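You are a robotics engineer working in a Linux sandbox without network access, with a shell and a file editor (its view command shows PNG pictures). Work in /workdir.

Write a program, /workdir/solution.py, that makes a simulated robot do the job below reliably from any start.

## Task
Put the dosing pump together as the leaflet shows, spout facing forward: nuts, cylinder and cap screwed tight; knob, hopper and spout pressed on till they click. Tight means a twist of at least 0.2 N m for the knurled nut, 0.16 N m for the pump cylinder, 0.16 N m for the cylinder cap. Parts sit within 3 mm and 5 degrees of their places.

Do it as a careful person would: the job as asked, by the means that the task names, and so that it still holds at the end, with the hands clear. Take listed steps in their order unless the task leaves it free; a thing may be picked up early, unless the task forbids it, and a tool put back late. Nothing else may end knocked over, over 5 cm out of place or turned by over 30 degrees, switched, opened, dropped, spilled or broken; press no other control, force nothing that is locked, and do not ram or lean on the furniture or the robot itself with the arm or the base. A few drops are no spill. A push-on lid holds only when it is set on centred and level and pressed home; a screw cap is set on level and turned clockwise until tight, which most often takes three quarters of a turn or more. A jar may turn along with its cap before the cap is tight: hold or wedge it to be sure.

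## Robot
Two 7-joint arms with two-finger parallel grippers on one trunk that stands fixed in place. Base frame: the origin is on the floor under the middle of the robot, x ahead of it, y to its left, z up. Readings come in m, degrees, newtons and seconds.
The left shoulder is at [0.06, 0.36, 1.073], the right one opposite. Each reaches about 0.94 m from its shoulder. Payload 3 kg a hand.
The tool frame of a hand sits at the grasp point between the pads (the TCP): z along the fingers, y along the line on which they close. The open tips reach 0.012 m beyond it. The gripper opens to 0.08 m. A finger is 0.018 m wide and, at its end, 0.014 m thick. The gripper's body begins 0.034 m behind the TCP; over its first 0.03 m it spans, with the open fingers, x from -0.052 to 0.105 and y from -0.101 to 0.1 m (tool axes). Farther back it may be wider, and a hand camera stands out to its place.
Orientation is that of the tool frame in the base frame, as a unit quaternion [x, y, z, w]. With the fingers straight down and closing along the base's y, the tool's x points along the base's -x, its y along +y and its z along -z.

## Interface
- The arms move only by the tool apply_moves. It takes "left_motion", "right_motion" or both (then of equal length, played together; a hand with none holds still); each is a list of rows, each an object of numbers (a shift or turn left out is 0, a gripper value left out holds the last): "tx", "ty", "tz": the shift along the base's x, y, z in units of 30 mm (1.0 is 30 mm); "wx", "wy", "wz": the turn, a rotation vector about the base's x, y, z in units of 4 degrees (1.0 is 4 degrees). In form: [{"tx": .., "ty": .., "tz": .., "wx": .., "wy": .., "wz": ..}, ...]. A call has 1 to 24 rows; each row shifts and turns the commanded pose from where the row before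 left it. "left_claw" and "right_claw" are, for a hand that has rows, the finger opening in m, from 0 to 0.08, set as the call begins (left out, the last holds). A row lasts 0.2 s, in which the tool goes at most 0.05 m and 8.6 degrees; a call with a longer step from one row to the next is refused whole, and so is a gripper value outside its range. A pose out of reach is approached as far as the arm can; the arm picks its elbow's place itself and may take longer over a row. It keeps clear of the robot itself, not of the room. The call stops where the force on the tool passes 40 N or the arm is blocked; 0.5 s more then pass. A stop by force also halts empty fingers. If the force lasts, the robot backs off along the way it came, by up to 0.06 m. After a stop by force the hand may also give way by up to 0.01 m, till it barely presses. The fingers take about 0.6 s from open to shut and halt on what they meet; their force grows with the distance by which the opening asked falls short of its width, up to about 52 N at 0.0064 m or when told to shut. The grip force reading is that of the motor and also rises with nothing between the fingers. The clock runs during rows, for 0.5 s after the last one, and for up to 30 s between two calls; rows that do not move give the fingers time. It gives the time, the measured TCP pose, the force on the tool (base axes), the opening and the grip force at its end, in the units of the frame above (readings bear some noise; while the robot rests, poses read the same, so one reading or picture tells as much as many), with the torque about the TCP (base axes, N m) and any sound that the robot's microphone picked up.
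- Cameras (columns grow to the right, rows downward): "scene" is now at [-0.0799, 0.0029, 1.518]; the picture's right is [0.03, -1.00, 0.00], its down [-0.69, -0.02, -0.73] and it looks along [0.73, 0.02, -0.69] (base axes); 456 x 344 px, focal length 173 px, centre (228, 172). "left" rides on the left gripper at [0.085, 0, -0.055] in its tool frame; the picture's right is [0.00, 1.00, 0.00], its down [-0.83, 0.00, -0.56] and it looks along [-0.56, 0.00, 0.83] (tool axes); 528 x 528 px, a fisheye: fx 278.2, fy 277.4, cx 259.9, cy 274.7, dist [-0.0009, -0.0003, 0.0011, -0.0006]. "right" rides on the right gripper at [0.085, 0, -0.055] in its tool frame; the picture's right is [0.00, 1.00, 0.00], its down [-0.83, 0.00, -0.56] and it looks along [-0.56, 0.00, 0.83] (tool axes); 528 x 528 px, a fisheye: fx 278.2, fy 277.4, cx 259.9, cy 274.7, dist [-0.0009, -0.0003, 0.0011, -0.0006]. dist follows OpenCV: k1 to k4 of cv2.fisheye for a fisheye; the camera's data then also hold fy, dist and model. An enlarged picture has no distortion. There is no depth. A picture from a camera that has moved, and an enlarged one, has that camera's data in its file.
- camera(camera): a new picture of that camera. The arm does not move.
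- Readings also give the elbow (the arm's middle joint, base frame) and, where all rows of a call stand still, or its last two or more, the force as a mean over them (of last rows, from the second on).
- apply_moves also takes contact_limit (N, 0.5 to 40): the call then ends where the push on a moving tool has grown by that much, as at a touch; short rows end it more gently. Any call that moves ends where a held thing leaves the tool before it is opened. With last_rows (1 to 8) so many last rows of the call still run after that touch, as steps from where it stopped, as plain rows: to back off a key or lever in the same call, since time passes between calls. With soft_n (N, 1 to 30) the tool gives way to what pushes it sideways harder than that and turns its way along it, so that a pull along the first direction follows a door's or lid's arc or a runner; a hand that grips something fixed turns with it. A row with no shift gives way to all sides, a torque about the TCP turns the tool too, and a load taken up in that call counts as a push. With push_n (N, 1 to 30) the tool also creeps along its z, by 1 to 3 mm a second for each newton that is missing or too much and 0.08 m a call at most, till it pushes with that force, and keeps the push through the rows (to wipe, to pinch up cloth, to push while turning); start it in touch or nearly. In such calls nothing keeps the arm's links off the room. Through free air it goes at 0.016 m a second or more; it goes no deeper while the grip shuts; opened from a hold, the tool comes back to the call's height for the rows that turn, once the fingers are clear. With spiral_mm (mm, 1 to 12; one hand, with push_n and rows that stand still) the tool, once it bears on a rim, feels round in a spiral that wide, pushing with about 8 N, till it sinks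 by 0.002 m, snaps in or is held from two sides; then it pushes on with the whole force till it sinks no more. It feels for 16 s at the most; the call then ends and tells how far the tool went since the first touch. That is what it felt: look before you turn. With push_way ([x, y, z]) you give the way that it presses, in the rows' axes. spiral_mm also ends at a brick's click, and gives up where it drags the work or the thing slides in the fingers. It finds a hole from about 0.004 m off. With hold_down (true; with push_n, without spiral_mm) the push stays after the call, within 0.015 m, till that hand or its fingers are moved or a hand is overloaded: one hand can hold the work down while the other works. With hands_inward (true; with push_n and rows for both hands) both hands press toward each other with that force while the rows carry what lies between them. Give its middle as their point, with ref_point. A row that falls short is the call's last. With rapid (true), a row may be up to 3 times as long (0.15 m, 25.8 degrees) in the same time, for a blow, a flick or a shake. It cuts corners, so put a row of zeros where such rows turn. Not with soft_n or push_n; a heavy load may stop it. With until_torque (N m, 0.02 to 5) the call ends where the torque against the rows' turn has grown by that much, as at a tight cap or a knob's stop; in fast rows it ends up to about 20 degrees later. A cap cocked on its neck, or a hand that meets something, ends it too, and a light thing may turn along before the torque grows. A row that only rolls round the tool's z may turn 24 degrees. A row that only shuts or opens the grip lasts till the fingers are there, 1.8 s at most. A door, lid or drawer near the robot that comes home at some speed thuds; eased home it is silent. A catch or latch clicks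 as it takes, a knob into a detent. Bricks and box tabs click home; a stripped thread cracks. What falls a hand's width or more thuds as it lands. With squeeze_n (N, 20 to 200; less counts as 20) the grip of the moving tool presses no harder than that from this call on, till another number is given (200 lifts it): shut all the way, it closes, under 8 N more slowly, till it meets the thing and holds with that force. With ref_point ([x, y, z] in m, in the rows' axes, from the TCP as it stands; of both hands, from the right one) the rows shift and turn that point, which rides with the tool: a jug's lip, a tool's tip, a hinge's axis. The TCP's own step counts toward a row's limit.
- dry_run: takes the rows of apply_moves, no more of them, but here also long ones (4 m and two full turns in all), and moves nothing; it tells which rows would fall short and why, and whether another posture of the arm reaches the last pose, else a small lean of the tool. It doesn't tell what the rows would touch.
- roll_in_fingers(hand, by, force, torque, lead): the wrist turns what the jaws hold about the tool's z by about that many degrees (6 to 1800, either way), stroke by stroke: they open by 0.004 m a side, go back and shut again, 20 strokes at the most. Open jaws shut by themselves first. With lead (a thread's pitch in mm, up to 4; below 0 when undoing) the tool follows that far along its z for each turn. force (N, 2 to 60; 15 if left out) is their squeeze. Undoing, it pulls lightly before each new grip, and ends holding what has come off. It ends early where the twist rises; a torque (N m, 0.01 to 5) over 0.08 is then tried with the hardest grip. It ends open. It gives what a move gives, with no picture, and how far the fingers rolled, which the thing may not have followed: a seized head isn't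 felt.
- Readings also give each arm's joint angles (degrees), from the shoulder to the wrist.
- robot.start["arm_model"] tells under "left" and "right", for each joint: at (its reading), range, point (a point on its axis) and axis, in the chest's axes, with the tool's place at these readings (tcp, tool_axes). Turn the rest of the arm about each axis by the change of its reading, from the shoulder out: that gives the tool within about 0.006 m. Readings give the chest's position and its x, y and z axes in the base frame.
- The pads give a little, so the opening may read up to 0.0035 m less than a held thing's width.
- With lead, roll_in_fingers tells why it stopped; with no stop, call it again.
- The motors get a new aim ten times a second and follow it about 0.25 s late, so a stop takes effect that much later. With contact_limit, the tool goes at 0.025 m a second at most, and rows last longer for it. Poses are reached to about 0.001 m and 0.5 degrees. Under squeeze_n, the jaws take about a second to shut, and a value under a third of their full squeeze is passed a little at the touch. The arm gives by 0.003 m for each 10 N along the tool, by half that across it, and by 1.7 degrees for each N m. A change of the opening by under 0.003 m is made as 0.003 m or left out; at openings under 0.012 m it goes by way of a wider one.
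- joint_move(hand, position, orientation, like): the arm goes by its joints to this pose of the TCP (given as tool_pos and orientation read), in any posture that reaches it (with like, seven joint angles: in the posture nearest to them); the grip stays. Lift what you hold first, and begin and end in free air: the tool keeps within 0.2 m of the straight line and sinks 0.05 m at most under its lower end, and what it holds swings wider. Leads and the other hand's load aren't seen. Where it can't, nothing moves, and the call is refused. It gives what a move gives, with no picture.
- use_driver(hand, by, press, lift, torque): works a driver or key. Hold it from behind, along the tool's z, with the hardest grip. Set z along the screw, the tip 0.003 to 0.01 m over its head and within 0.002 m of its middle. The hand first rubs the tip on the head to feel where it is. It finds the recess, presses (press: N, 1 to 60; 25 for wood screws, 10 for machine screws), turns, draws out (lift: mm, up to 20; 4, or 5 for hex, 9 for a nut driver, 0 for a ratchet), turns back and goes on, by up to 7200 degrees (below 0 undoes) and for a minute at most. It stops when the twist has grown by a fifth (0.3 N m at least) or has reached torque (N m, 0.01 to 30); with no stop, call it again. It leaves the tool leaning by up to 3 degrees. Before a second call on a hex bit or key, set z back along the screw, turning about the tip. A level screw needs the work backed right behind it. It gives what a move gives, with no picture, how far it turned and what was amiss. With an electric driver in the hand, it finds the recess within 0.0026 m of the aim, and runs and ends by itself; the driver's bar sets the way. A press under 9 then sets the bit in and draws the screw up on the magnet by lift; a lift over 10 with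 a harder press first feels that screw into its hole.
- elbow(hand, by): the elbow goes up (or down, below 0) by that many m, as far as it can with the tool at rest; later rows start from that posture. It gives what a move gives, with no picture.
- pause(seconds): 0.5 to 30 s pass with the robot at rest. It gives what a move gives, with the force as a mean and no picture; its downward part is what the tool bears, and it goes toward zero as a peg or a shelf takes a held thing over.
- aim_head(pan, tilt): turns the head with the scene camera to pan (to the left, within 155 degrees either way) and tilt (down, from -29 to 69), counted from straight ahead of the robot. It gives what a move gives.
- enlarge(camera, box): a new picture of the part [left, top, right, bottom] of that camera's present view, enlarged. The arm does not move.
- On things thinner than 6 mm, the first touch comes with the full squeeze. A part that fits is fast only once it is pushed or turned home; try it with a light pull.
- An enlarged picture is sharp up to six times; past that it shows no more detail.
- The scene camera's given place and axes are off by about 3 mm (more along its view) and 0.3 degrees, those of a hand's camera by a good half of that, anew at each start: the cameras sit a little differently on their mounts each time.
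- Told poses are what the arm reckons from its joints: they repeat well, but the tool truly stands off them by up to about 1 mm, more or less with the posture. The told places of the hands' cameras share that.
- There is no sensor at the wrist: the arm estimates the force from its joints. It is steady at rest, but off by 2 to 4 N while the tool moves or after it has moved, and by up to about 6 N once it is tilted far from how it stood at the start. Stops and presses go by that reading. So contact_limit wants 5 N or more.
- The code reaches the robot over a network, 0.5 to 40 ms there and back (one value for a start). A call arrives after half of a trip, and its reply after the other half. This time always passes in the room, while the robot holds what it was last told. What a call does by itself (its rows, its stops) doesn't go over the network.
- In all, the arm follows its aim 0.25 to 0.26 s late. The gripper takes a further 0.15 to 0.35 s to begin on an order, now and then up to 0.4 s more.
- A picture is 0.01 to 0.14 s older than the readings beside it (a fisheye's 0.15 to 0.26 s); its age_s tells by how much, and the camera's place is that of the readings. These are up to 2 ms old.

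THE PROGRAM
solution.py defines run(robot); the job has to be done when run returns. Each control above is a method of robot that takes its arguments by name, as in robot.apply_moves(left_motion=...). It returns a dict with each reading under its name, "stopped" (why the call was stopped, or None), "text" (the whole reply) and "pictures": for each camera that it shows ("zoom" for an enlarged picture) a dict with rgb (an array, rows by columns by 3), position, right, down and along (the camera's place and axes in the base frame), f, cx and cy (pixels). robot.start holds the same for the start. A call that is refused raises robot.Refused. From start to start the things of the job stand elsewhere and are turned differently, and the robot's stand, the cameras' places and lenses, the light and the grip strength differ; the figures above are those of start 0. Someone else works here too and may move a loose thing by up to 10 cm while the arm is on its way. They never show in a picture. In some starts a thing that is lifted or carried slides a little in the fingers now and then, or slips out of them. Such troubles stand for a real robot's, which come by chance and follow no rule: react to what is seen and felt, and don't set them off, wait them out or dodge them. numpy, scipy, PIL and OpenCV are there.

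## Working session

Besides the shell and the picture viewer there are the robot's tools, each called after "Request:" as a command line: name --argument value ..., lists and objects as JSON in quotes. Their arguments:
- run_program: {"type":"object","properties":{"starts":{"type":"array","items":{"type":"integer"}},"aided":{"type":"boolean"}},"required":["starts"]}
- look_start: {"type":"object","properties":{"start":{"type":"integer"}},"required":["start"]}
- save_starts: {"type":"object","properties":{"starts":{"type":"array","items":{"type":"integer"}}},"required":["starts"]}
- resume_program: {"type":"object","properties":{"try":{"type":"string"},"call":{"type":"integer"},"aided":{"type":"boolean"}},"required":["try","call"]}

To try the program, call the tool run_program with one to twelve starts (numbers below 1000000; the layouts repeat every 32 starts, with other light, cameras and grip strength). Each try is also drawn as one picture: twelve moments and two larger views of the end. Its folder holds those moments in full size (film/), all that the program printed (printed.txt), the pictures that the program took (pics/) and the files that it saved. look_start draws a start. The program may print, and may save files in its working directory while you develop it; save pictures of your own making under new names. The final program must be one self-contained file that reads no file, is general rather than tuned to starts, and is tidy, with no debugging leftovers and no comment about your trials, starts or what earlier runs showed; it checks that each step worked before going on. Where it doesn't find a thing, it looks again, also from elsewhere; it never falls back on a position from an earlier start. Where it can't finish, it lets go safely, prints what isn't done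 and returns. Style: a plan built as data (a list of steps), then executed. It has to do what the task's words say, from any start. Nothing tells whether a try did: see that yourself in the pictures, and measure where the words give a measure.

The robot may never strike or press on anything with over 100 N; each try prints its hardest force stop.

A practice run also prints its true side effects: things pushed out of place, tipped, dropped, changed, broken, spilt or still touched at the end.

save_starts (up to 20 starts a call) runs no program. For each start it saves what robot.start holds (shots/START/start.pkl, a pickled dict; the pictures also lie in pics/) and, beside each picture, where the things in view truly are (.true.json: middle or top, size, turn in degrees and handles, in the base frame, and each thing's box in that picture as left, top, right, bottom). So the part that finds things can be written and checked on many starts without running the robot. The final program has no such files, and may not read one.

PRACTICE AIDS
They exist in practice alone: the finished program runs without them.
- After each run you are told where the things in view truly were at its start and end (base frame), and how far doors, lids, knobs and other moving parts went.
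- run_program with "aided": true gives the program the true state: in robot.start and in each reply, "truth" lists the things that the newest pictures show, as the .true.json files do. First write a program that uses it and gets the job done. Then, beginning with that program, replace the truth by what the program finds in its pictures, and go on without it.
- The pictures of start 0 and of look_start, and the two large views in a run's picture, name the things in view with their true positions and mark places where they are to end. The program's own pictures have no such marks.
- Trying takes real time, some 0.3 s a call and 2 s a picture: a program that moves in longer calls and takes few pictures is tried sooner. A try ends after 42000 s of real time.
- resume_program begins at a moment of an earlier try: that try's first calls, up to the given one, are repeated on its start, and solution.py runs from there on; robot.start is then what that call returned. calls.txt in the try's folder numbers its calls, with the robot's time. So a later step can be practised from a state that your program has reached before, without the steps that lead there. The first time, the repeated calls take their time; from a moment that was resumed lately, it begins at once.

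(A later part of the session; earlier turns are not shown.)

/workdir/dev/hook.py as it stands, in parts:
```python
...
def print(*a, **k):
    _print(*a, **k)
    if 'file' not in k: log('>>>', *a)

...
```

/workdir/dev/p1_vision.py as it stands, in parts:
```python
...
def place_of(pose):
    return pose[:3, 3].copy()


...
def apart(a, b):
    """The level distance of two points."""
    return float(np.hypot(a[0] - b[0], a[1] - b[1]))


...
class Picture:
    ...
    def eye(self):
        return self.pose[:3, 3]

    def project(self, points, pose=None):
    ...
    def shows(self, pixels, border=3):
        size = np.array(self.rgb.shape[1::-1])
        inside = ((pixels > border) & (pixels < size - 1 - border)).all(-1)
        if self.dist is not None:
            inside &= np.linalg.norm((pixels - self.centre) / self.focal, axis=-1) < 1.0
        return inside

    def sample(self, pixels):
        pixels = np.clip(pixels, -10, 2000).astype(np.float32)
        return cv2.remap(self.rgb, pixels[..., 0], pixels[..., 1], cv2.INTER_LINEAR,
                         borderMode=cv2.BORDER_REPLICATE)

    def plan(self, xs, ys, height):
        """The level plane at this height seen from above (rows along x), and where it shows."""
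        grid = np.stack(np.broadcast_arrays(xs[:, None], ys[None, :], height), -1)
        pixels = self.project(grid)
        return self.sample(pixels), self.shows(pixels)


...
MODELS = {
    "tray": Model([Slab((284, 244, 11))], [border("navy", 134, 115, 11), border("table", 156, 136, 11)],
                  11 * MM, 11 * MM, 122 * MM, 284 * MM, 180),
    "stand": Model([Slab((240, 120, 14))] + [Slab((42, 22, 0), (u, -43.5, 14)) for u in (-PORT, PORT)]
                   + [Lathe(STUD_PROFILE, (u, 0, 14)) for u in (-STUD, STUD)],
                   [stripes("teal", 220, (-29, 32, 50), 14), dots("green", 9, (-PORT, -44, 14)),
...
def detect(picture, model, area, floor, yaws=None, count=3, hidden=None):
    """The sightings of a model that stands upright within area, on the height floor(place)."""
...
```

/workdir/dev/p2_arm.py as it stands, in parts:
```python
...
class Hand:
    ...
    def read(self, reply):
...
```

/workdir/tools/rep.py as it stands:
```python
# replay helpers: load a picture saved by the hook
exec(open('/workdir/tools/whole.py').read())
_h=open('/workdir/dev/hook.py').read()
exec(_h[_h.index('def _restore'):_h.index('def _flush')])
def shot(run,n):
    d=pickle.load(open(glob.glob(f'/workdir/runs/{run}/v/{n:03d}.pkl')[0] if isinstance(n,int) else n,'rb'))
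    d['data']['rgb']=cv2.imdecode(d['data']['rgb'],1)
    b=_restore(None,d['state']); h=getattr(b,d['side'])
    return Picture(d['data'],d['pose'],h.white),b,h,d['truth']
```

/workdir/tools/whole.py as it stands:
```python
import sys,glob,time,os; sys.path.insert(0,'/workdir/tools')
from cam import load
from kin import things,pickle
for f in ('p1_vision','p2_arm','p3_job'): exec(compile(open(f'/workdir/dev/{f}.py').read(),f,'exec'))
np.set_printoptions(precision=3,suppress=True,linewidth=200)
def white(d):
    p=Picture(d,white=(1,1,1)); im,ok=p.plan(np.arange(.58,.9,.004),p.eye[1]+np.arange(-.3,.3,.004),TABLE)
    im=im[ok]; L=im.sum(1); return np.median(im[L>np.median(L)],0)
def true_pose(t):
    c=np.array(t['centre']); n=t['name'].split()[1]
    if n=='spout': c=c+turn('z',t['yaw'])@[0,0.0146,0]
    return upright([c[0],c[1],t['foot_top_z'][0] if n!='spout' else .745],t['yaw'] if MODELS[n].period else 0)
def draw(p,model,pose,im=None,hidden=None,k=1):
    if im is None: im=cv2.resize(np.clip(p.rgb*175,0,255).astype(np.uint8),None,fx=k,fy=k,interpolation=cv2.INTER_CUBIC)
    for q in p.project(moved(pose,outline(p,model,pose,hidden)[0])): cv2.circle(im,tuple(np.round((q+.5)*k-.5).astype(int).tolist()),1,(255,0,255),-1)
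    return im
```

```bash
cd /workdir && python3 tools/t_scan.py 2>&1 | grep -v front | head -20; cat > tools/t_ball.py <<'EOF'
exec(open('/workdir/tools/rep.py').read())
def balls(run,ns):
    out=[]
    for n in ns:
        p,b,h,tr=shot(run,n)
        true=[t['centre'] for t in tr if 'ball' in t['name']]
        # tile = what the picture shows
        xs,ys=np.arange(b.front,.95,.01),np.arange(-.6,.6,.01); _,sh=p.plan(xs,ys,.75)
        if sh.sum()<20: continue
        area=np.array([(xs[sh.any(1)].min(),xs[sh.any(1)].max()),(ys[sh.any(0)].min(),ys[sh.any(0)].max())])
        area[1]=np.clip(area[1],p.eye[1]-.25,p.eye[1]+.25)
        for s in detect(p,MODELS['ball'],area,partial(b.floor,'ball'),hidden=h.hides,count=4):
            ok=any(apart(t,place_of(s.pose))<.004 for t in true)
            if ok or s.score>.25: out.append(('T' if ok else 'f')+f'{s.support:.2f}/{s.colour:.2f}')
    print(run,' '.join(sorted(out)))
for r in sorted(glob.glob('/workdir/runs/029_start*')): balls(r.split('/')[-1],range(4,8))
balls('028_start3',range(35,47))
EOF
python3 tools/t_ball.py
```

```text
   15  hopp 3 knob 2 spou 3/1 seat 2 seat 1 pist 3 cyli 1 cap 1 nut 3 nut 3 ball 3 ball 3 bloc 2/0 gask 3/0 cove 3/0
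   15  hopp 6 knob 4 spou 10/-3 seat 3 seat 4 pist 5 cyli 3 cap 3 nut 6 nut 6 ball 6 ball 4 bloc 4/-0 gask 3/-0 cove 3/-0
   15  hopp 0 knob 1 spou 5/0 seat 0 seat 0 pist 1 cyli 1 cap 1 nut 1 nut 1 ball 1 ball 1 bloc 3/-0 gask 3/-0 cove 3/-0
   15  hopp 2 knob 2 spou 5/0 seat 2 seat 2 pist 1 cyli 1 cap 2 nut 3 nut 2 ball 3 ball 3 bloc 2/-0 gask 2/-0 cove 3/-0
   15  hopp 3 knob 3 spou 4/2 seat 2 seat 3 pist 3 cyli 3 cap 3 nut 2 nut 3 ball 2 ball 3 bloc 1/0 gask 1/0 cove 1/0
   15  hopp 2 knob 2 spou 5/-0 seat 2 seat 1 pist 3 cyli 2 cap 2 nut 3 nut 2 ball 3 ball 182 bloc 3/0 gask 3/0 cove 4/0
   15  hopp 2 knob 1 spou 4/1 seat 1 seat 1 pist 2 cyli 2 cap 2 nut 1 nut 2 ball 3 ball 2 bloc 5/0 gask 4/0 cove 3/0
   15  hopp 0 knob 1 spou 6/1 seat 2 seat 1 pist 0 cyli 2 cap 2 nut 1 nut 1 ball 2 ball 1 bloc 2/0 gask 2/0 cove 2/0
   15  hopp 3 knob 3 spou 3/1 seat 2 seat 2 pist 3 cyli 3 cap 3 nut 3 nut 3 ball 2 ball 3 bloc 0/-0 gask 0/-0 cove 0/-0
   15  hopp 2 knob 3 spou 4/1 seat 4 seat 4 pist 3 cyli 3 cap 4 nut 4 nut 4 ball 6 ball 5 bloc 1/0 gask 1/0 cove 2/0
   15  hopp 4 knob 4 spou 7/0 seat 3 seat 3 pist 4 cyli 5 cap 3 nut 4 nut 3 ball 3 ball 3 bloc 1/0 gask 1/0 cove 1/0
029_start10 T0.34/1.00 T0.41/1.00 T0.45/0.94 f0.26/1.00 f0.27/1.00 f0.28/1.00 f0.30/1.00 f0.31/1.00 f0.32/0.81 f0.33/1.00 f0.34/1.00
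029_start11 T0.40/1.00 T0.44/1.00 T0.49/1.00 f0.25/0.96 f0.26/0.98 f0.28/0.87 f0.28/1.00 f0.30/1.00 f0.31/0.90 f0.34/1.00 f0.35/0.86 f0.36/1.00
029_start12 T0.37/1.00 T0.42/1.00 T0.49/1.00 T0.51/1.00 f0.27/0.97 f0.27/1.00 f0.30/1.00 f0.31/1.00 f0.33/0.99 f0.33/1.00 f0.35/1.00 f0.53/0.66 f0.55/0.74
029_start4 T0.42/1.00 T0.51/1.00 T0.58/0.98 f0.26/1.00 f0.29/1.00 f0.29/1.00 f0.29/1.00 f0.30/1.00 f0.32/1.00 f0.37/1.00
029_start5 T0.40/1.00 T0.42/1.00 T0.45/1.00 f0.27/1.00 f0.27/1.00 f0.27/1.00 f0.29/1.00 f0.33/1.00 f0.34/1.00 f0.35/1.00 f0.35/1.00
029_start6 T0.26/1.00 T0.33/1.00 T0.40/1.00 f0.26/1.00 f0.27/0.98 f0.29/1.00 f0.33/1.00 f0.33/1.00 f0.38/0.99 f0.39/1.00
029_start7 T0.40/1.00 T0.42/1.00 T0.42/1.00 T0.64/1.00 f0.25/1.00 f0.25/1.00 f0.26/1.00 f0.27/1.00 f0.27/1.00 f0.29/0.91 f0.29/0.96 f0.39/1.00
029_start9 T0.38/1.00 T0.44/1.00 T0.46/0.90 f0.27/1.00 f0.31/1.00 f0.31/1.00 f0.33/1.00 f0.37/0.54 f0.39/1.00
028_start3 T0.53/0.01 T0.72/1.00 f0.25/1.00 f0.25/1.00 f0.26/1.00 f0.26/1.00 f0.27/1.00 f0.27/1.00 f0.29/1.00 f0.30/1.00 f0.32/1.00 f0.32/1.00 f0.35/1.00 f0.36/0.69 f0.39/0.69 f0.40/1.00 f0.40/1.00 f0.42/1.00 f0.42/1.00 f0.43/0.67 f0.43/0.71 f0.46/1.00 f0.48/1.00 f0.54/0.94
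```

```bash
cd /workdir && cat > /tmp/crops.py <<'EOF'
exec(open('/workdir/tools/rep.py').read())
tiles=[]
def crop(run,n,maxn=1):
    p,b,h,tr=shot(run,n); k=0
    for t in tr:
        if 'ball' not in t['name'] or t['centre'][2]>.76: continue
        c=np.array(t['centre']); q=p.project(c)
        if not p.shows(q[None],30)[0]: continue
        r=p.focal[0]*.02/np.linalg.norm(c-p.eye)
        g=np.stack(np.meshgrid(np.linspace(-r,r,150),np.linspace(-r,r,150)),-1)+q
        tiles.append(np.clip(p.sample(g)*175,0,255).astype(np.uint8)[:,:,::-1]); k+=1
        if k>=maxn: break
for s in (4,6,7,10): 
    for n in (4,5): crop(f'029_start{s}',n)
for n in (34,39,44,33): crop('028_start3',n)
for s,n in ((4,29),(4,30),(6,31),(6,32),(7,29),(7,30),(11,27),(11,28)): crop(f'029_start{s}',n)
tiles=tiles[:14]; tiles+=[0*tiles[0]]*(14-len(tiles))
cv2.imwrite('/tmp/a.png',np.vstack([np.hstack(tiles[:7]),np.hstack(tiles[7:])]))
EOF
python3 /tmp/crops.py
```

```text
(no output)
```

View /tmp/a.png

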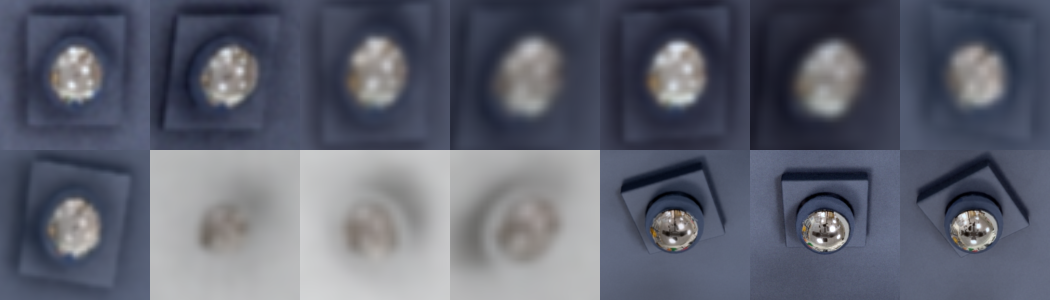

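```bash
cd /workdir && ls && wc -l dev/*.py && cat dev/p1_vision.py
```

```text
data
dev
pics
runs
shots
solution.py
start0
tools
    34 dev/base.py
    19 dev/e1.py
    38 dev/e2.py
    24 dev/e3.py
    26 dev/e4.py
     7 dev/e5.py
    21 dev/e6.py
   130 dev/hook.py
    18 dev/hook_skip.py
   509 dev/p1_old.py
   593 dev/p1_vision.py
   259 dev/p2_arm.py
    93 dev/p2_old.py
   741 dev/p3_job.py
   105 dev/x0.py
    24 dev/x1.py
    39 dev/x10.py
    25 dev/x11.py
    49 dev/x12.py
    32 dev/x13.py
    34 dev/x14.py
    24 dev/x15.py
    26 dev/x2.py
     5 dev/x3.py
    39 dev/x4.py
    12 dev/x5.py
    24 dev/x6.py
    21 dev/x7.py
    24 dev/x8.py
    24 dev/x9.py
  3019 total
"""Assembles the dosing pump: the plan is the list PLAN at the end, run() works through it."""
from dataclasses import dataclass
from functools import partial

import cv2
import numpy as np
from scipy.spatial.transform import Rotation

MM = 1e-3
TABLE = 0.740
TRAY = TABLE + 5 * MM
UP = np.array([0.0, 0.0, 1.0])


# ---------------------------------------------------------------- frames

def frame(position=(0, 0, 0), rotation=None):
    pose = np.eye(4)
    pose[:3, 3] = position
    if rotation is not None:
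        pose[:3, :3] = rotation
    return pose


def turn(axis, degrees):
    return Rotation.from_euler(axis, degrees, degrees=True).as_matrix()


def upright(position, yaw=0.0):
    return frame(position, turn("z", yaw))


def twist(step):
    """The pose made by a shift (m) and a rotation vector (degrees)."""
    return frame(step[:3], cv2.Rodrigues(np.radians(np.asarray(step[3:], float)))[0])


def moved(pose, points):
    return np.asarray(points, float) @ pose[:3, :3].T + pose[:3, 3]


def inverse(pose):
    return frame(-pose[:3, :3].T @ pose[:3, 3], pose[:3, :3].T)


def place_of(pose):
    return pose[:3, 3].copy()


def yaw_of(pose):
    return float(np.degrees(np.arctan2(pose[1, 0], pose[0, 0])))


def levelled(pose):
    return upright(pose[:3, 3], yaw_of(pose))


def tilt_of(pose):
    return float(np.degrees(np.arccos(np.clip(pose[2, 2], -1, 1))))


def wrapped(degrees, period=360.0):
    return (degrees + period / 2) % period - period / 2


def apart(a, b):
    """The level distance of two points."""
    return float(np.hypot(a[0] - b[0], a[1] - b[1]))


def circle(count):
    angles = (np.arange(count) + 0.5) * 2 * np.pi / count
    return np.stack([np.cos(angles), np.sin(angles), 0 * angles], 1)


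# ---------------------------------------------------------------- pictures

class Picture:
    """A camera picture, scaled so that the table top is white, and where it was taken from."""

    def __init__(self, data, pose=None, white=(185.0, 175.0, 165.0)):
        u, _, vt = np.linalg.svd(np.array([data["right"], data["down"], data["along"]]).T)
        self.pose = frame(data["position"], u @ vt) if pose is None else pose
        self.focal = np.array([data["f"], data.get("fy", data["f"])])
        self.centre = np.array([data["cx"], data["cy"]]) - 0.5
        self.dist = data.get("dist") if data.get("model") == "fisheye" else None
        rgb = np.asarray(data["rgb"], np.float32) / np.float32(white)
        self.rgb = cv2.GaussianBlur(rgb, (0, 0), 0.7)

    @property
    def eye(self):
        return self.pose[:3, 3]

    def project(self, points, pose=None):
        pose = self.pose if pose is None else pose
        local = (points - pose[:3, 3]) @ pose[:3, :3]
        if self.dist is None:
            scale = 1 / np.maximum(local[..., 2], 1e-4)
        else:
            radius = np.hypot(local[..., 0], local[..., 1]) + 1e-12
            angle = np.arctan2(radius, local[..., 2])
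            scale = angle * np.polyval([*self.dist[::-1], 1], angle ** 2) / radius
        return self.centre + self.focal * local[..., :2] * scale[..., None]

    def shows(self, pixels, border=3):
        size = np.array(self.rgb.shape[1::-1])
        inside = ((pixels > border) & (pixels < size - 1 - border)).all(-1)
        if self.dist is not None:
            inside &= np.linalg.norm((pixels - self.centre) / self.focal, axis=-1) < 1.0
        return inside

    def sample(self, pixels):
        pixels = np.clip(pixels, -10, 2000).astype(np.float32)
        return cv2.remap(self.rgb, pixels[..., 0], pixels[..., 1], cv2.INTER_LINEAR,
                         borderMode=cv2.BORDER_REPLICATE)

    def plan(self, xs, ys, height):
        """The level plane at this height seen from above (rows along x), and where it shows."""
        grid = np.stack(np.broadcast_arrays(xs[:, None], ys[None, :], height), -1)
        pixels = self.project(grid)
        return self.sample(pixels), self.shows(pixels)


# Hue and its tolerance (degrees), then the ranges of saturation and of value.
COLOURS = {
    "teal": (192, 16, (0.09, 0.7), (0.25, 0.95)),
    "navy": (229, 18, (0.14, 0.4), (0.2, 0.85)),
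    "white": (0, 999, (0.0, 0.1), (0.95, 2.0)),
    "grey": (0, 999, (0.0, 0.12), (0.6, 2.0)),
    "table": (0, 999, (0.0, 0.07), (0.75, 1.3)),
    "slate": (0, 999, (0.0, 0.1), (0.0, 0.85)),
    "black": (0, 999, (0.0, 1.0), (0.0, 0.36)),
    "red": (-3, 11, (0.28, 1.0), (0.3, 2.0)),
    "scarlet": (8, 9, (0.45, 1.0), (0.5, 2.0)),
    "orange": (24, 9, (0.22, 1.0), (0.4, 2.0)),
    "brass": (40, 9, (0.15, 1.0), (0.5, 2.0)),
    "green": (137, 18, (0.25, 1.0), (0.08, 1.3)),
    "blue": (218, 12, (0.42, 1.0), (0.3, 2.0)),
}


def likeness(rgb, colours):
    """How well pixels agree with a named colour, or with one of several ("brass or white"), from 0 to 1."""
    hsv = cv2.cvtColor(np.ascontiguousarray(rgb, np.float32), cv2.COLOR_RGB2HSV)
    misfits = []
    for colour in colours.split(" or "):
        hue, tolerance, saturations, values = COLOURS[colour]
        misfits.append((wrapped(hsv[..., 0] - hue) / tolerance) ** 4
                       + ((hsv[..., 1] - np.clip(hsv[..., 1], *saturations)) / 0.04) ** 2
                       + ((hsv[..., 2] - np.clip(hsv[..., 2], *values)) / 0.1) ** 2)
    return np.exp(-0.5 * np.min(misfits, 0)).astype(np.float32)


# ---------------------------------------------------------------- shapes (sizes in mm)
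# edges(eye) gives points on the edges that face the eye and the way each edge runs there;
# contains(points) tells which points lie inside, so that one shape can hide another.

class Lathe:
    """A turned solid; its profile of (radius, height) runs from below round the outside."""

    def __init__(self, profile, at=(0, 0, 0), rotation=None):
        self.profile = np.array(profile, float) * MM
        self.pose = frame(np.array(at) * MM, rotation)
        self.back = inverse(self.pose)
        run = np.diff(self.profile, axis=0)
        self.lengths = np.linalg.norm(run, axis=1)
        self.normals = run[:, ::-1] * [1, -1] / self.lengths[:, None]
        self.cell = 0.2 * MM
        corners = np.round(self.profile / self.cell).astype(np.int32)
        mask = np.zeros(corners.max(0)[::-1] + 4, np.uint8)
        cv2.fillPoly(mask, [corners], 1)
        self.mask = cv2.erode(mask, np.ones((3, 3), np.uint8)) > 0

    def contains(self, points):
        local = moved(self.back, points)
        row = np.round(local[..., 2] / self.cell).astype(int)
        column = np.round(np.hypot(local[..., 0], local[..., 1]) / self.cell).astype(int)
        rows, columns = self.mask.shape
        return (row > 0) & self.mask[np.clip(row, 0, rows - 1), np.minimum(column, columns - 1)]

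    def edges(self, eye):
        eye = moved(self.back, eye)
        ring = circle(48)
        points, ways = [np.zeros((0, 3))], [np.zeros((0, 3))]
        facing = [n[0] * (ring @ eye - r) + n[1] * (eye[2] - z) > 0
                  for n, (r, z) in zip(self.normals, self.profile)]
        for i in range(1, len(self.profile) - 1):
            before, after = self.normals[i - 1], self.normals[i]
            if before[0] * after[1] - before[1] * after[0] < 0:
                continue
            seen = facing[i - 1] | facing[i]
            points.append(ring[seen] * self.profile[i, 0] + UP * self.profile[i, 1])
            ways.append(np.cross(UP, ring[seen]))
        for n, start, end, length in zip(self.normals, self.profile, self.profile[1:], self.lengths):
            if n[0] < 0.05:
                continue
            cosine = (start[0] - n[1] * (eye[2] - start[1]) / n[0]) / (np.hypot(*eye[:2]) + 1e-9)
            if abs(cosine) >= 1:
                continue
            count = int(np.ceil(length / (2.5 * MM)))
            along = start + (end - start) * ((np.arange(count) + 0.5) / count)[:, None]
            for side in (-1, 1):
                angle = np.arctan2(eye[1], eye[0]) + side * np.arccos(cosine)
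                axes = np.array([[np.cos(angle), np.sin(angle), 0], UP])
                points.append(along @ axes)
                ways.append(np.tile((end - start) @ axes / length, (count, 1)))
        return moved(self.pose, np.vstack(points)), np.vstack(ways) @ self.pose[:3, :3].T


class Ball:
    """A polished ball: its edges are its outline and the line along which it mirrors the horizon."""

    def __init__(self, radius):
        self.radius = radius * MM

    def contains(self, points):
        return np.linalg.norm(points - UP * self.radius, axis=-1) < 0.95 * self.radius

    def edges(self, eye):
        sight = eye - UP * self.radius
        share, sight = self.radius / np.linalg.norm(sight), sight / np.linalg.norm(sight)
        rim = share * sight + circle(32)[:, :2] @ np.linalg.svd(sight[None])[2][1:] * np.sqrt(1 - share ** 2)
        horizon = sight + circle(32) - 0.1 * UP
        loops = [rim, horizon / np.linalg.norm(horizon, axis=1, keepdims=True)]
        ways = np.vstack([np.roll(loop, 1, 0) - np.roll(loop, -1, 0) for loop in loops])
        return (UP + np.vstack(loops)) * self.radius, ways / np.linalg.norm(ways, axis=1, keepdims=True)


class Slab:
    """A box, or with no height a painted patch; of a box only the outline counts as edges."""

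    def __init__(self, size, at=(0, 0, 0)):
        self.size, self.at = np.array(size) * MM, np.array(at) * MM

    def contains(self, points):
        return (np.abs(points - self.at - UP * self.size[2] / 2) < self.size / 2 - 0.3 * MM).all(-1)

    def edges(self, eye):
        points, ways = [], []
        for out, way in ((0, 1), (1, 0)):
            count = int(self.size[way] / (4 * MM))
            for side in (-1, 1):
                line = np.zeros((count, 3))
                line[:, way] = ((np.arange(count) + 0.5) / count - 0.5) * (self.size[way] - 2 * MM)
                line[:, out] = side * self.size[out] / 2
                if side * (eye - self.at)[out] < self.size[out] / 2 + 2 * MM:
                    line[:, 2] = self.size[2]
                points.append(line + self.at)
                ways.append(np.tile(np.eye(3)[way], (count, 1)))
        return np.vstack(points), np.vstack(ways)


class Rim:
    """The mouth of a hole, or a painted circle, in a level face."""

    def __init__(self, diameter, at):
        self.radius, self.at = diameter * MM / 2, np.array(at) * MM

    def contains(self, points):
        return np.zeros(points.shape[:-1], bool)

    def edges(self, eye):
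        ring = circle(int(np.clip(self.radius * 2 * np.pi / (2 * MM), 20, 40)))
        return self.at + ring * self.radius, np.cross(UP, ring)


class Lines:
    """Straight marks, each given by its two ends."""

    def __init__(self, ends):
        self.ends = np.array(ends, float) * MM

    def contains(self, points):
        return np.zeros(points.shape[:-1], bool)

    def edges(self, eye):
        start, run = self.ends[:, None, 0], self.ends[:, None, 1] - self.ends[:, None, 0]
        points = start + run * np.linspace(0.1, 0.9, 8)[None, :, None]
        ways = np.broadcast_to(run / np.linalg.norm(run, axis=-1, keepdims=True), points.shape)
        return points.reshape(-1, 3), ways.reshape(-1, 3)


class Placed:
    """A shape, or a whole model, at a pose."""

    def __init__(self, shape, pose):
        self.shape, self.pose, self.back = shape, pose, inverse(pose)

    def contains(self, points):
        return self.shape.contains(moved(self.back, points))

    def edges(self, eye):
        points, ways = self.shape.edges(moved(self.back, eye))
        return moved(self.pose, points), ways @ self.pose[:3, :3].T


def dots(colour, radius, at):
    return colour, (circle(12) * radius + at) * MM


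def stripes(colour, length, offsets, height):
    xs = np.linspace(-length / 2, length / 2, 15)
    return colour, np.array([(x, y, height) for x in xs for y in offsets]) * MM


def border(colour, x, y, height):
    shares = np.linspace(-1, 1, 12)
    return colour, np.array([point for a in shares for b in (-1, 1)
                             for point in ((a * x, b * y, height), (b * x, a * y, height))]) * MM


@dataclass(eq=False)
class Model:
    """How a kind of part looks. Its origin is the middle of its foot; sizes are in m."""
    shapes: list
    paint: list          # colours and points that bear them
    face: float          # height of the level face by which it is first found
    height: float
    breadth: float       # how far it reaches from its x axis
    length: float = 0.0  # of a flat part, along its x
    period: float = 0.0  # the turn after which it looks the same; 0 if it is round

    def box(self, pose, margin):
        """The corners of a box round it."""
        x, y = max(self.length / 2, self.breadth) + margin, self.breadth + margin
        return moved(pose, [(a, b, c) for a in (-x, x) for b in (-y, y) for c in (0, self.height)])

    def edges(self, eye):
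        found = [shape.edges(eye) for shape in self.shapes]
        return np.vstack([f[0] for f in found]), np.vstack([f[1] for f in found])

    def contains(self, points):
        inside = np.zeros(points.shape[:-1], bool)
        near = (points[..., 2] > 0) & (points[..., 2] < self.height) & (np.abs(points[..., 1]) < self.breadth)
        near &= np.abs(points[..., 0]) < max(self.length / 2, self.breadth)
        if near.any():
            inside[near] = np.any([shape.contains(points[near]) for shape in self.shapes], 0)
        return inside


STUD, PORT = 93, 55


def plate(height, rims, paint, period):
    holes = [Rim(diameter, (x, 0, height)) for x, diameter in rims + [(-STUD, 9.2), (STUD, 9.2)]]
    return Model([Slab((216, 48, height))] + holes, paint, height * MM, height * MM, 24 * MM, 216 * MM, period)


def turned(profile, paint, face, *marks):
    radius, height = np.max(profile, 0) * MM
    return Model([Lathe(profile), *marks], paint, face * MM, height, radius)


STUD_PROFILE = [(0, 0), (4, 0), (4, 64), (3, 65), (0, 65)]
POCKETS = [(-PORT, 24.6), (0, 11.6), (PORT, 24.6)]
MODELS = {
    "tray": Model([Slab((284, 244, 11))], [border("navy", 134, 115, 11), border("table", 156, 136, 11)],
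                  11 * MM, 11 * MM, 122 * MM, 284 * MM, 180),
    "stand": Model([Slab((240, 120, 14))] + [Slab((42, 22, 0), (u, -43.5, 14)) for u in (-PORT, PORT)]
                   + [Lathe(STUD_PROFILE, (u, 0, 14)) for u in (-STUD, STUD)],
                   [stripes("teal", 220, (-29, 32, 50), 14), dots("green", 9, (-PORT, -44, 14)),
                    dots("orange", 9, (PORT, -44, 14))], 14 * MM, 79 * MM, 60 * MM, 240 * MM, 360),
    "block": plate(30, POCKETS, [stripes("white", 200, (-18, 18), 30)], 180),
    "gasket": plate(3, POCKETS, [stripes("scarlet", 200, (-18, 18), 3)], 180),
    "cover": plate(20, [(-PORT, 36), (-PORT, 18.2), (-PORT, 16.4), (0, 24.4), (PORT, 32), (PORT, 14.2), (PORT, 12.4)],
                   [stripes("grey", 200, (-21, 21), 20), dots("green", 14, (-PORT, 0, 20)),
                    dots("orange", 12, (PORT, 0, 20))], 360),
    "seat": turned([(0, 0), (10.5, 0), (12, 1.5), (11.8, 23.8), (9.7, 24), (8.5, 22.8), (8.5, 6), (0, 6)],
                   [dots("blue", 10.5, (0, 0, 24))], 24),
    "ball": Model([Ball(8)], [dots("grey", 3, (0, 0, 16))], 11 * MM, 16 * MM, 8 * MM),
    "nut": turned([(0, 0), (9, 0), (9, 5), (12.3, 5), (13.7, 6.5), (13.7, 16.5), (12.3, 18), (4.3, 18), (4.3, 1), (0, 1)],
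                  [dots("brass or white", 9, (0, 0, 18))], 18),
    "cylinder": turned([(0, 10), (17, 10), (16.8, 75.8), (14.4, 76), (12.9, 74.5), (12.9, 14), (0, 14)],
                       [dots("black", 6, (0, 0, 76)), dots("grey", 15.5, (0, 0, 76))], 76,
                       *[Rim(34.2, (0, 0, z)) for z in range(25, 60, 8)]),
    "piston": turned([(0, 0), (11.5, 0), (12.5, 1), (12.5, 16), (5, 16), (4.8, 91.8), (3.5, 92), (3.5, 99), (2.5, 100),
                      (0, 100)], [dots("white", 9, (0, 0, 16))], 16),
    "cap": turned([(0, 0), (20.8, 0), (20.7, 15.9), (5.6, 16), (5.6, 1), (0, 1)],
                  [dots("black or slate", 13, (0, 0, 16)), dots("black", 2.5, (0, 0, 16))], 16),
    "knob": turned([(0, 0), (13, 0), (13, 18), (9, 22), (0, 22)],
                   [dots("red", 6, (0, 0, 22)), dots("red", 13.2, (0, 0, 13))], 20),
    "hopper": turned([(0, 10), (11, 10), (11, 34), (28, 60), (28, 92), (26, 92), (26, 61), (0, 35)],
                     [dots("green", 18, (0, 0, 92))], 92),
    "spout": Model([Lathe([(0, 10), (10, 10), (10, 42), (8, 44), (0, 44)]),
                    Lathe([(3.1, 10), (3.1, 39)], (0, 0, 34.3), turn("x", 90))],
                   [dots("orange", 5, (0, 0, 44)), dots("orange", 1, (0, 0, 44))], 43 * MM, 44 * MM, 10 * MM, 0, 360),
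}
# The ends of the pins that a nut, the cap and the knob go over; their origin is the tip.
PINS = {
    "stud": Placed(Lathe([(0, 0), (4, 0), (4, 11), (3, 12), (0, 12)]), frame(-12 * MM * UP)),
    "rod": Placed(Lathe([(0, 0), (4.8, 0), (4.8, 19.8), (3.5, 20), (3.5, 27), (2.5, 28), (0, 28)]), frame(-28 * MM * UP)),
}


def fingertips(width):
    """The outlines of the two pads as the hand's camera sees them, in the tool's frame."""
    outline = [((8.95, -5.4), (8.95, 9.6)), ((1, 9.6), (8.95, 9.6)), ((1, -5.4), (8.95, -5.4))]
    marks = [[(9, side * (width / 2 / MM + y), z) for y, z in ends] for side in (-1, 1) for ends in outline]
    pads = [("black", np.array([(9, side * (width / 2 / MM + y), z) for y in (3, 7) for z in (-3, 2, 7)]) * MM)
            for side in (-1, 1)]
    return Model([Lines(marks)], pads, 0.0, 0.0, 0.0)


# ---------------------------------------------------------------- finding and measuring

SIGHT_STEPS = np.r_[1:12:1.0, 12:40:2.0, 40:150:4.0] * MM


@dataclass
class Sighting:
    pose: np.ndarray
    support: float   # share of the model's edges that the picture bears out
    colour: float    # how well its colours agree

    @property
    def score(self):
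        return self.support * min(1.0, self.colour / 0.75)


def best(sightings):
    return max(sightings, key=lambda seen: seen.score, default=Sighting(np.eye(4), 0.0, 0.0))


def in_sight(picture, model, pose, points, hidden):
    """Which of the model's points the picture shows, with neither the model nor anything else before them."""
    shown = picture.shows(picture.project(moved(pose, points)))
    sight = moved(inverse(pose), picture.eye) - points[shown]
    sight /= np.linalg.norm(sight, axis=1, keepdims=True)
    rays = points[shown, None] + sight[:, None] * SIGHT_STEPS[None, :, None]
    blocked = model.contains(rays)
    if hidden is not None:
        blocked |= hidden(moved(pose, rays))
    shown[shown] = ~blocked.any(1)
    return shown


def outline(picture, model, pose, hidden):
    """The points of the model's edges that the picture shows, and the way each edge runs there."""
    points, ways = model.edges(moved(inverse(pose), picture.eye))
    shown = in_sight(picture, model, pose, points, hidden)
    return points[shown], ways[shown]


def edges_in(picture, pose, points, ways):
    """The pixels of edge points, the edges' normals there and the pixels per m."""
    pixels = picture.project(moved(pose, points))
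    runs = picture.project(moved(pose, points + 0.1 * MM * ways)) - pixels
    normals = runs[:, ::-1] * [1, -1] / (np.linalg.norm(runs, axis=1, keepdims=True) + 1e-9)
    return pixels, normals, picture.focal[0] / np.linalg.norm(moved(pose, points) - picture.eye, axis=1)


def contrast_across(picture, pixels, normals, offsets):
    """How fast the colour changes across each edge point, at each offset (pixels) from it."""
    line = pixels[:, None] + normals[:, None] * offsets[None, :, None]
    aside = (normals[:, ::-1] * [1, -1])[:, None]
    colours = sum(picture.sample(line + step * aside) for step in (-1.2, 0, 1.2)) / 3
    return np.linalg.norm(np.gradient(colours, offsets, axis=1), axis=-1)


def best_shift(picture, pixels, normals, reach):
    """The shift of the whole outline (pixels) that lays it on the most contrast."""
    step = max(1.0, reach / 14)
    steps = np.arange(-np.ceil(reach / step), np.ceil(reach / step) + 1) * step
    shifts = np.stack(np.meshgrid(steps, steps), -1).reshape(-1, 2)
    lines = pixels[None] + shifts[:, None]
    gap = normals * max(1.0, 0.7 * step)
    contrast = np.linalg.norm(picture.sample(lines + gap) - picture.sample(lines - gap), axis=-1)
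    return shifts[np.argmax((contrast / (contrast + 0.15)).mean(1))]


def match_edges(picture, pose, points, ways, reach, slide):
    """For each edge point of a model, the nearest clear edge in the picture."""
    pixels, normals, scale = edges_in(picture, pose, points, ways)
    if slide:
        pixels = pixels + best_shift(picture, pixels, normals, slide * np.median(scale))
    window = max(2.0, reach * np.median(scale))
    offsets = np.arange(-np.ceil(window) - 1, np.ceil(window) + 1.1, 0.5)
    contrast = contrast_across(picture, pixels, normals, offsets)
    left, middle, right = contrast[:, :-2], contrast[:, 1:-1], contrast[:, 2:]
    peaks = np.where((middle >= left) & (middle > right), middle, 0)
    best = np.argmax(peaks * np.exp(-(offsets[1:-1] / window) ** 2), 1)
    left, middle, right, peak = (a[np.arange(len(best)), best] for a in (left, middle, right, peaks))
    found = offsets[best + 1] + 0.25 * (right - left) / np.maximum(2 * middle - left - right, 1e-6) * (peak > 0)
    weight = np.clip((peak - 0.015) / 0.05, 0, 1)
    return pixels + normals * found[:, None], normals, scale, weight


def colour_agreement(picture, model, pose, hidden):
    marks = []
    for colour, points in model.paint:
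        points = points[in_sight(picture, model, pose, points, hidden)]
        if len(points) >= 3:
            marks.append(likeness(picture.sample(picture.project(moved(pose, points))[None]), colour).mean())
    return float(np.mean(marks) + np.min(marks)) / 2 if marks else 0.0


def standing(model):
    """How far a part that stands level may be from its guess: shifts (m) and turns (degrees)."""
    return np.array([10 * MM, 10 * MM, (0.3 if model.length else 0.03) * MM, 0.02, 0.02, 5 if model.period else 1e-3])


def fit(picture, model, guess, spread=None, slide=3 * MM, hidden=None):
    """Moves the guess till the model's edges lie on the picture's; spread tells how far it may be off."""
    spread = standing(model) if spread is None else np.asarray(spread, float)
    values = np.zeros(6)
    for index, reach in enumerate(np.array([1.5, 1.5, 1.0, 0.6, 0.4]) * MM):
        pose = guess @ twist(values * spread)
        if index < 2:
            points, ways = outline(picture, model, pose, hidden)
            if len(points) < 12:
                return Sighting(guess, 0.0, 0.0)
        pixels, normals, scale, weight = match_edges(picture, pose, points, ways, reach, slide if index == 0 else 0)
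        grain = np.maximum(0.3 * MM, 0.6 / scale)

        def misses(trial):
            return ((picture.project(moved(guess @ twist(trial * spread), points)) - pixels) * normals).sum(1) / scale

        miss, trust = misses(values), weight
        slopes = np.stack([misses(values + step) - miss for step in 1e-3 * np.eye(6)], 1) / 1e-3
        for _ in range(4):
            weighted = slopes.T * trust / grain ** 2
            values = values - np.linalg.solve(weighted @ slopes + np.eye(6), weighted @ miss + values)
            miss = misses(values)
            trust = weight / (1 + (miss / np.maximum(0.4 * reach, 0.6 * grain)) ** 2) ** 2
    pose = guess @ twist(values * spread)
    support = float((weight * np.exp(-0.5 * (miss / grain) ** 2)).mean())
    return Sighting(pose, support, colour_agreement(picture, model, pose, hidden))


def guesses(picture, model, area, foot, yaws, count):
    """The likeliest upright poses within area (x and y ranges), by the model's top face in a plan view."""
    cell = 2.5 * MM if model.length else 1.0 * MM
    half = int((1.1 * np.hypot(model.length / 2, model.breadth) + 6 * MM) / cell)
    xs, ys = (np.arange(low - half * cell, high + (half + 1) * cell, cell) for low, high in area)
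    plan, shown = picture.plan(xs, ys, foot + model.face)
    plan = cv2.GaussianBlur(plan, (0, 0), 0.7)
    gx, gy = np.gradient(plan, axis=(0, 1))
    xx, yy, xy = (gx * gx).sum(-1), (gy * gy).sum(-1), (gx * gy).sum(-1)
    fields = [(xx - yy) / (xx + yy + 0.003), 2 * xy / (xx + yy + 0.003)]
    fields += [likeness(plan, colour) for colour, _ in model.paint]
    fields = [np.float32(f * shown) for f in fields]
    points, ways = model.edges(UP * 10)
    level = (np.abs(points[:, 2] - model.face) < 3.5 * MM) & (np.abs(ways[:, 2]) < 0.1)
    points, ways = points[level], ways[level]

    def matched(values, spots, weights):
        kernel = np.zeros((2 * half + 1, 2 * half + 1), np.float32)
        np.add.at(kernel, tuple((np.round(spots[:, :2] / cell).astype(int) + half).T), weights / len(spots))
        return cv2.filter2D(values, -1, kernel)[half:-half, half:-half]

    scores = []
    for yaw in yaws:
        rotation = turn("z", yaw)
        double = 2 * (np.arctan2(ways[:, 1], ways[:, 0]) + np.radians(yaw + 90))
        spots = points @ rotation.T
        outline = matched(fields[0], spots, np.cos(double)) + matched(fields[1], spots, np.sin(double))
        colours = [matched(f, marks @ rotation.T, 1.0) for f, (_, marks) in zip(fields[2:], model.paint)]
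        scores.append(np.maximum(outline, 0) * (0.05 + np.mean(colours, 0) + np.min(colours, 0)) / 2)
    best, which = np.max(scores, 0), np.argmax(scores, 0)
    found = []
    for _ in range(count):
        i, j = np.unravel_index(np.argmax(best), best.shape)
        if best[i, j] < 0.03:
            break
        found.append(upright((xs[i + half], ys[j + half], foot), yaws[which[i, j]]))
        cv2.circle(best, (int(j), int(i)), int(min(model.breadth, 25 * MM) / cell), 0, -1)
    return found


def best_turn(picture, model, place, yaws, hidden):
    """The upright pose at this place whose outline lies on the most contrast."""
    def merit(pose):
        pixels, normals, _ = edges_in(picture, pose, *outline(picture, model, pose, hidden))
        if not len(pixels):
            return -np.inf
        contrast = contrast_across(picture, pixels, normals, np.arange(-2.0, 2.1)).max(1)
        return (contrast / (contrast + 0.03) - 0.5).sum()

    return max((upright(place, yaw) for yaw in yaws), key=merit)


def detect(picture, model, area, floor, yaws=None, count=3, hidden=None):
    """The sightings of a model that stands upright within area, on the height floor(place)."""
    if yaws is None:
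        yaws = np.arange(0, model.period or 1, 4.0)
    found = []
    for guess in guesses(picture, model, area, floor(np.mean(area, 1)), yaws if model.length else yaws[:1], count):
        guess[2, 3] = floor(place_of(guess))
        seen = fit(picture, model, guess, hidden=hidden)
        if model.period and not model.length and seen.score > 0.15:
            seen = fit(picture, model, best_turn(picture, model, place_of(seen.pose), yaws, hidden), hidden=hidden)
        found.append(seen)
    return found
```

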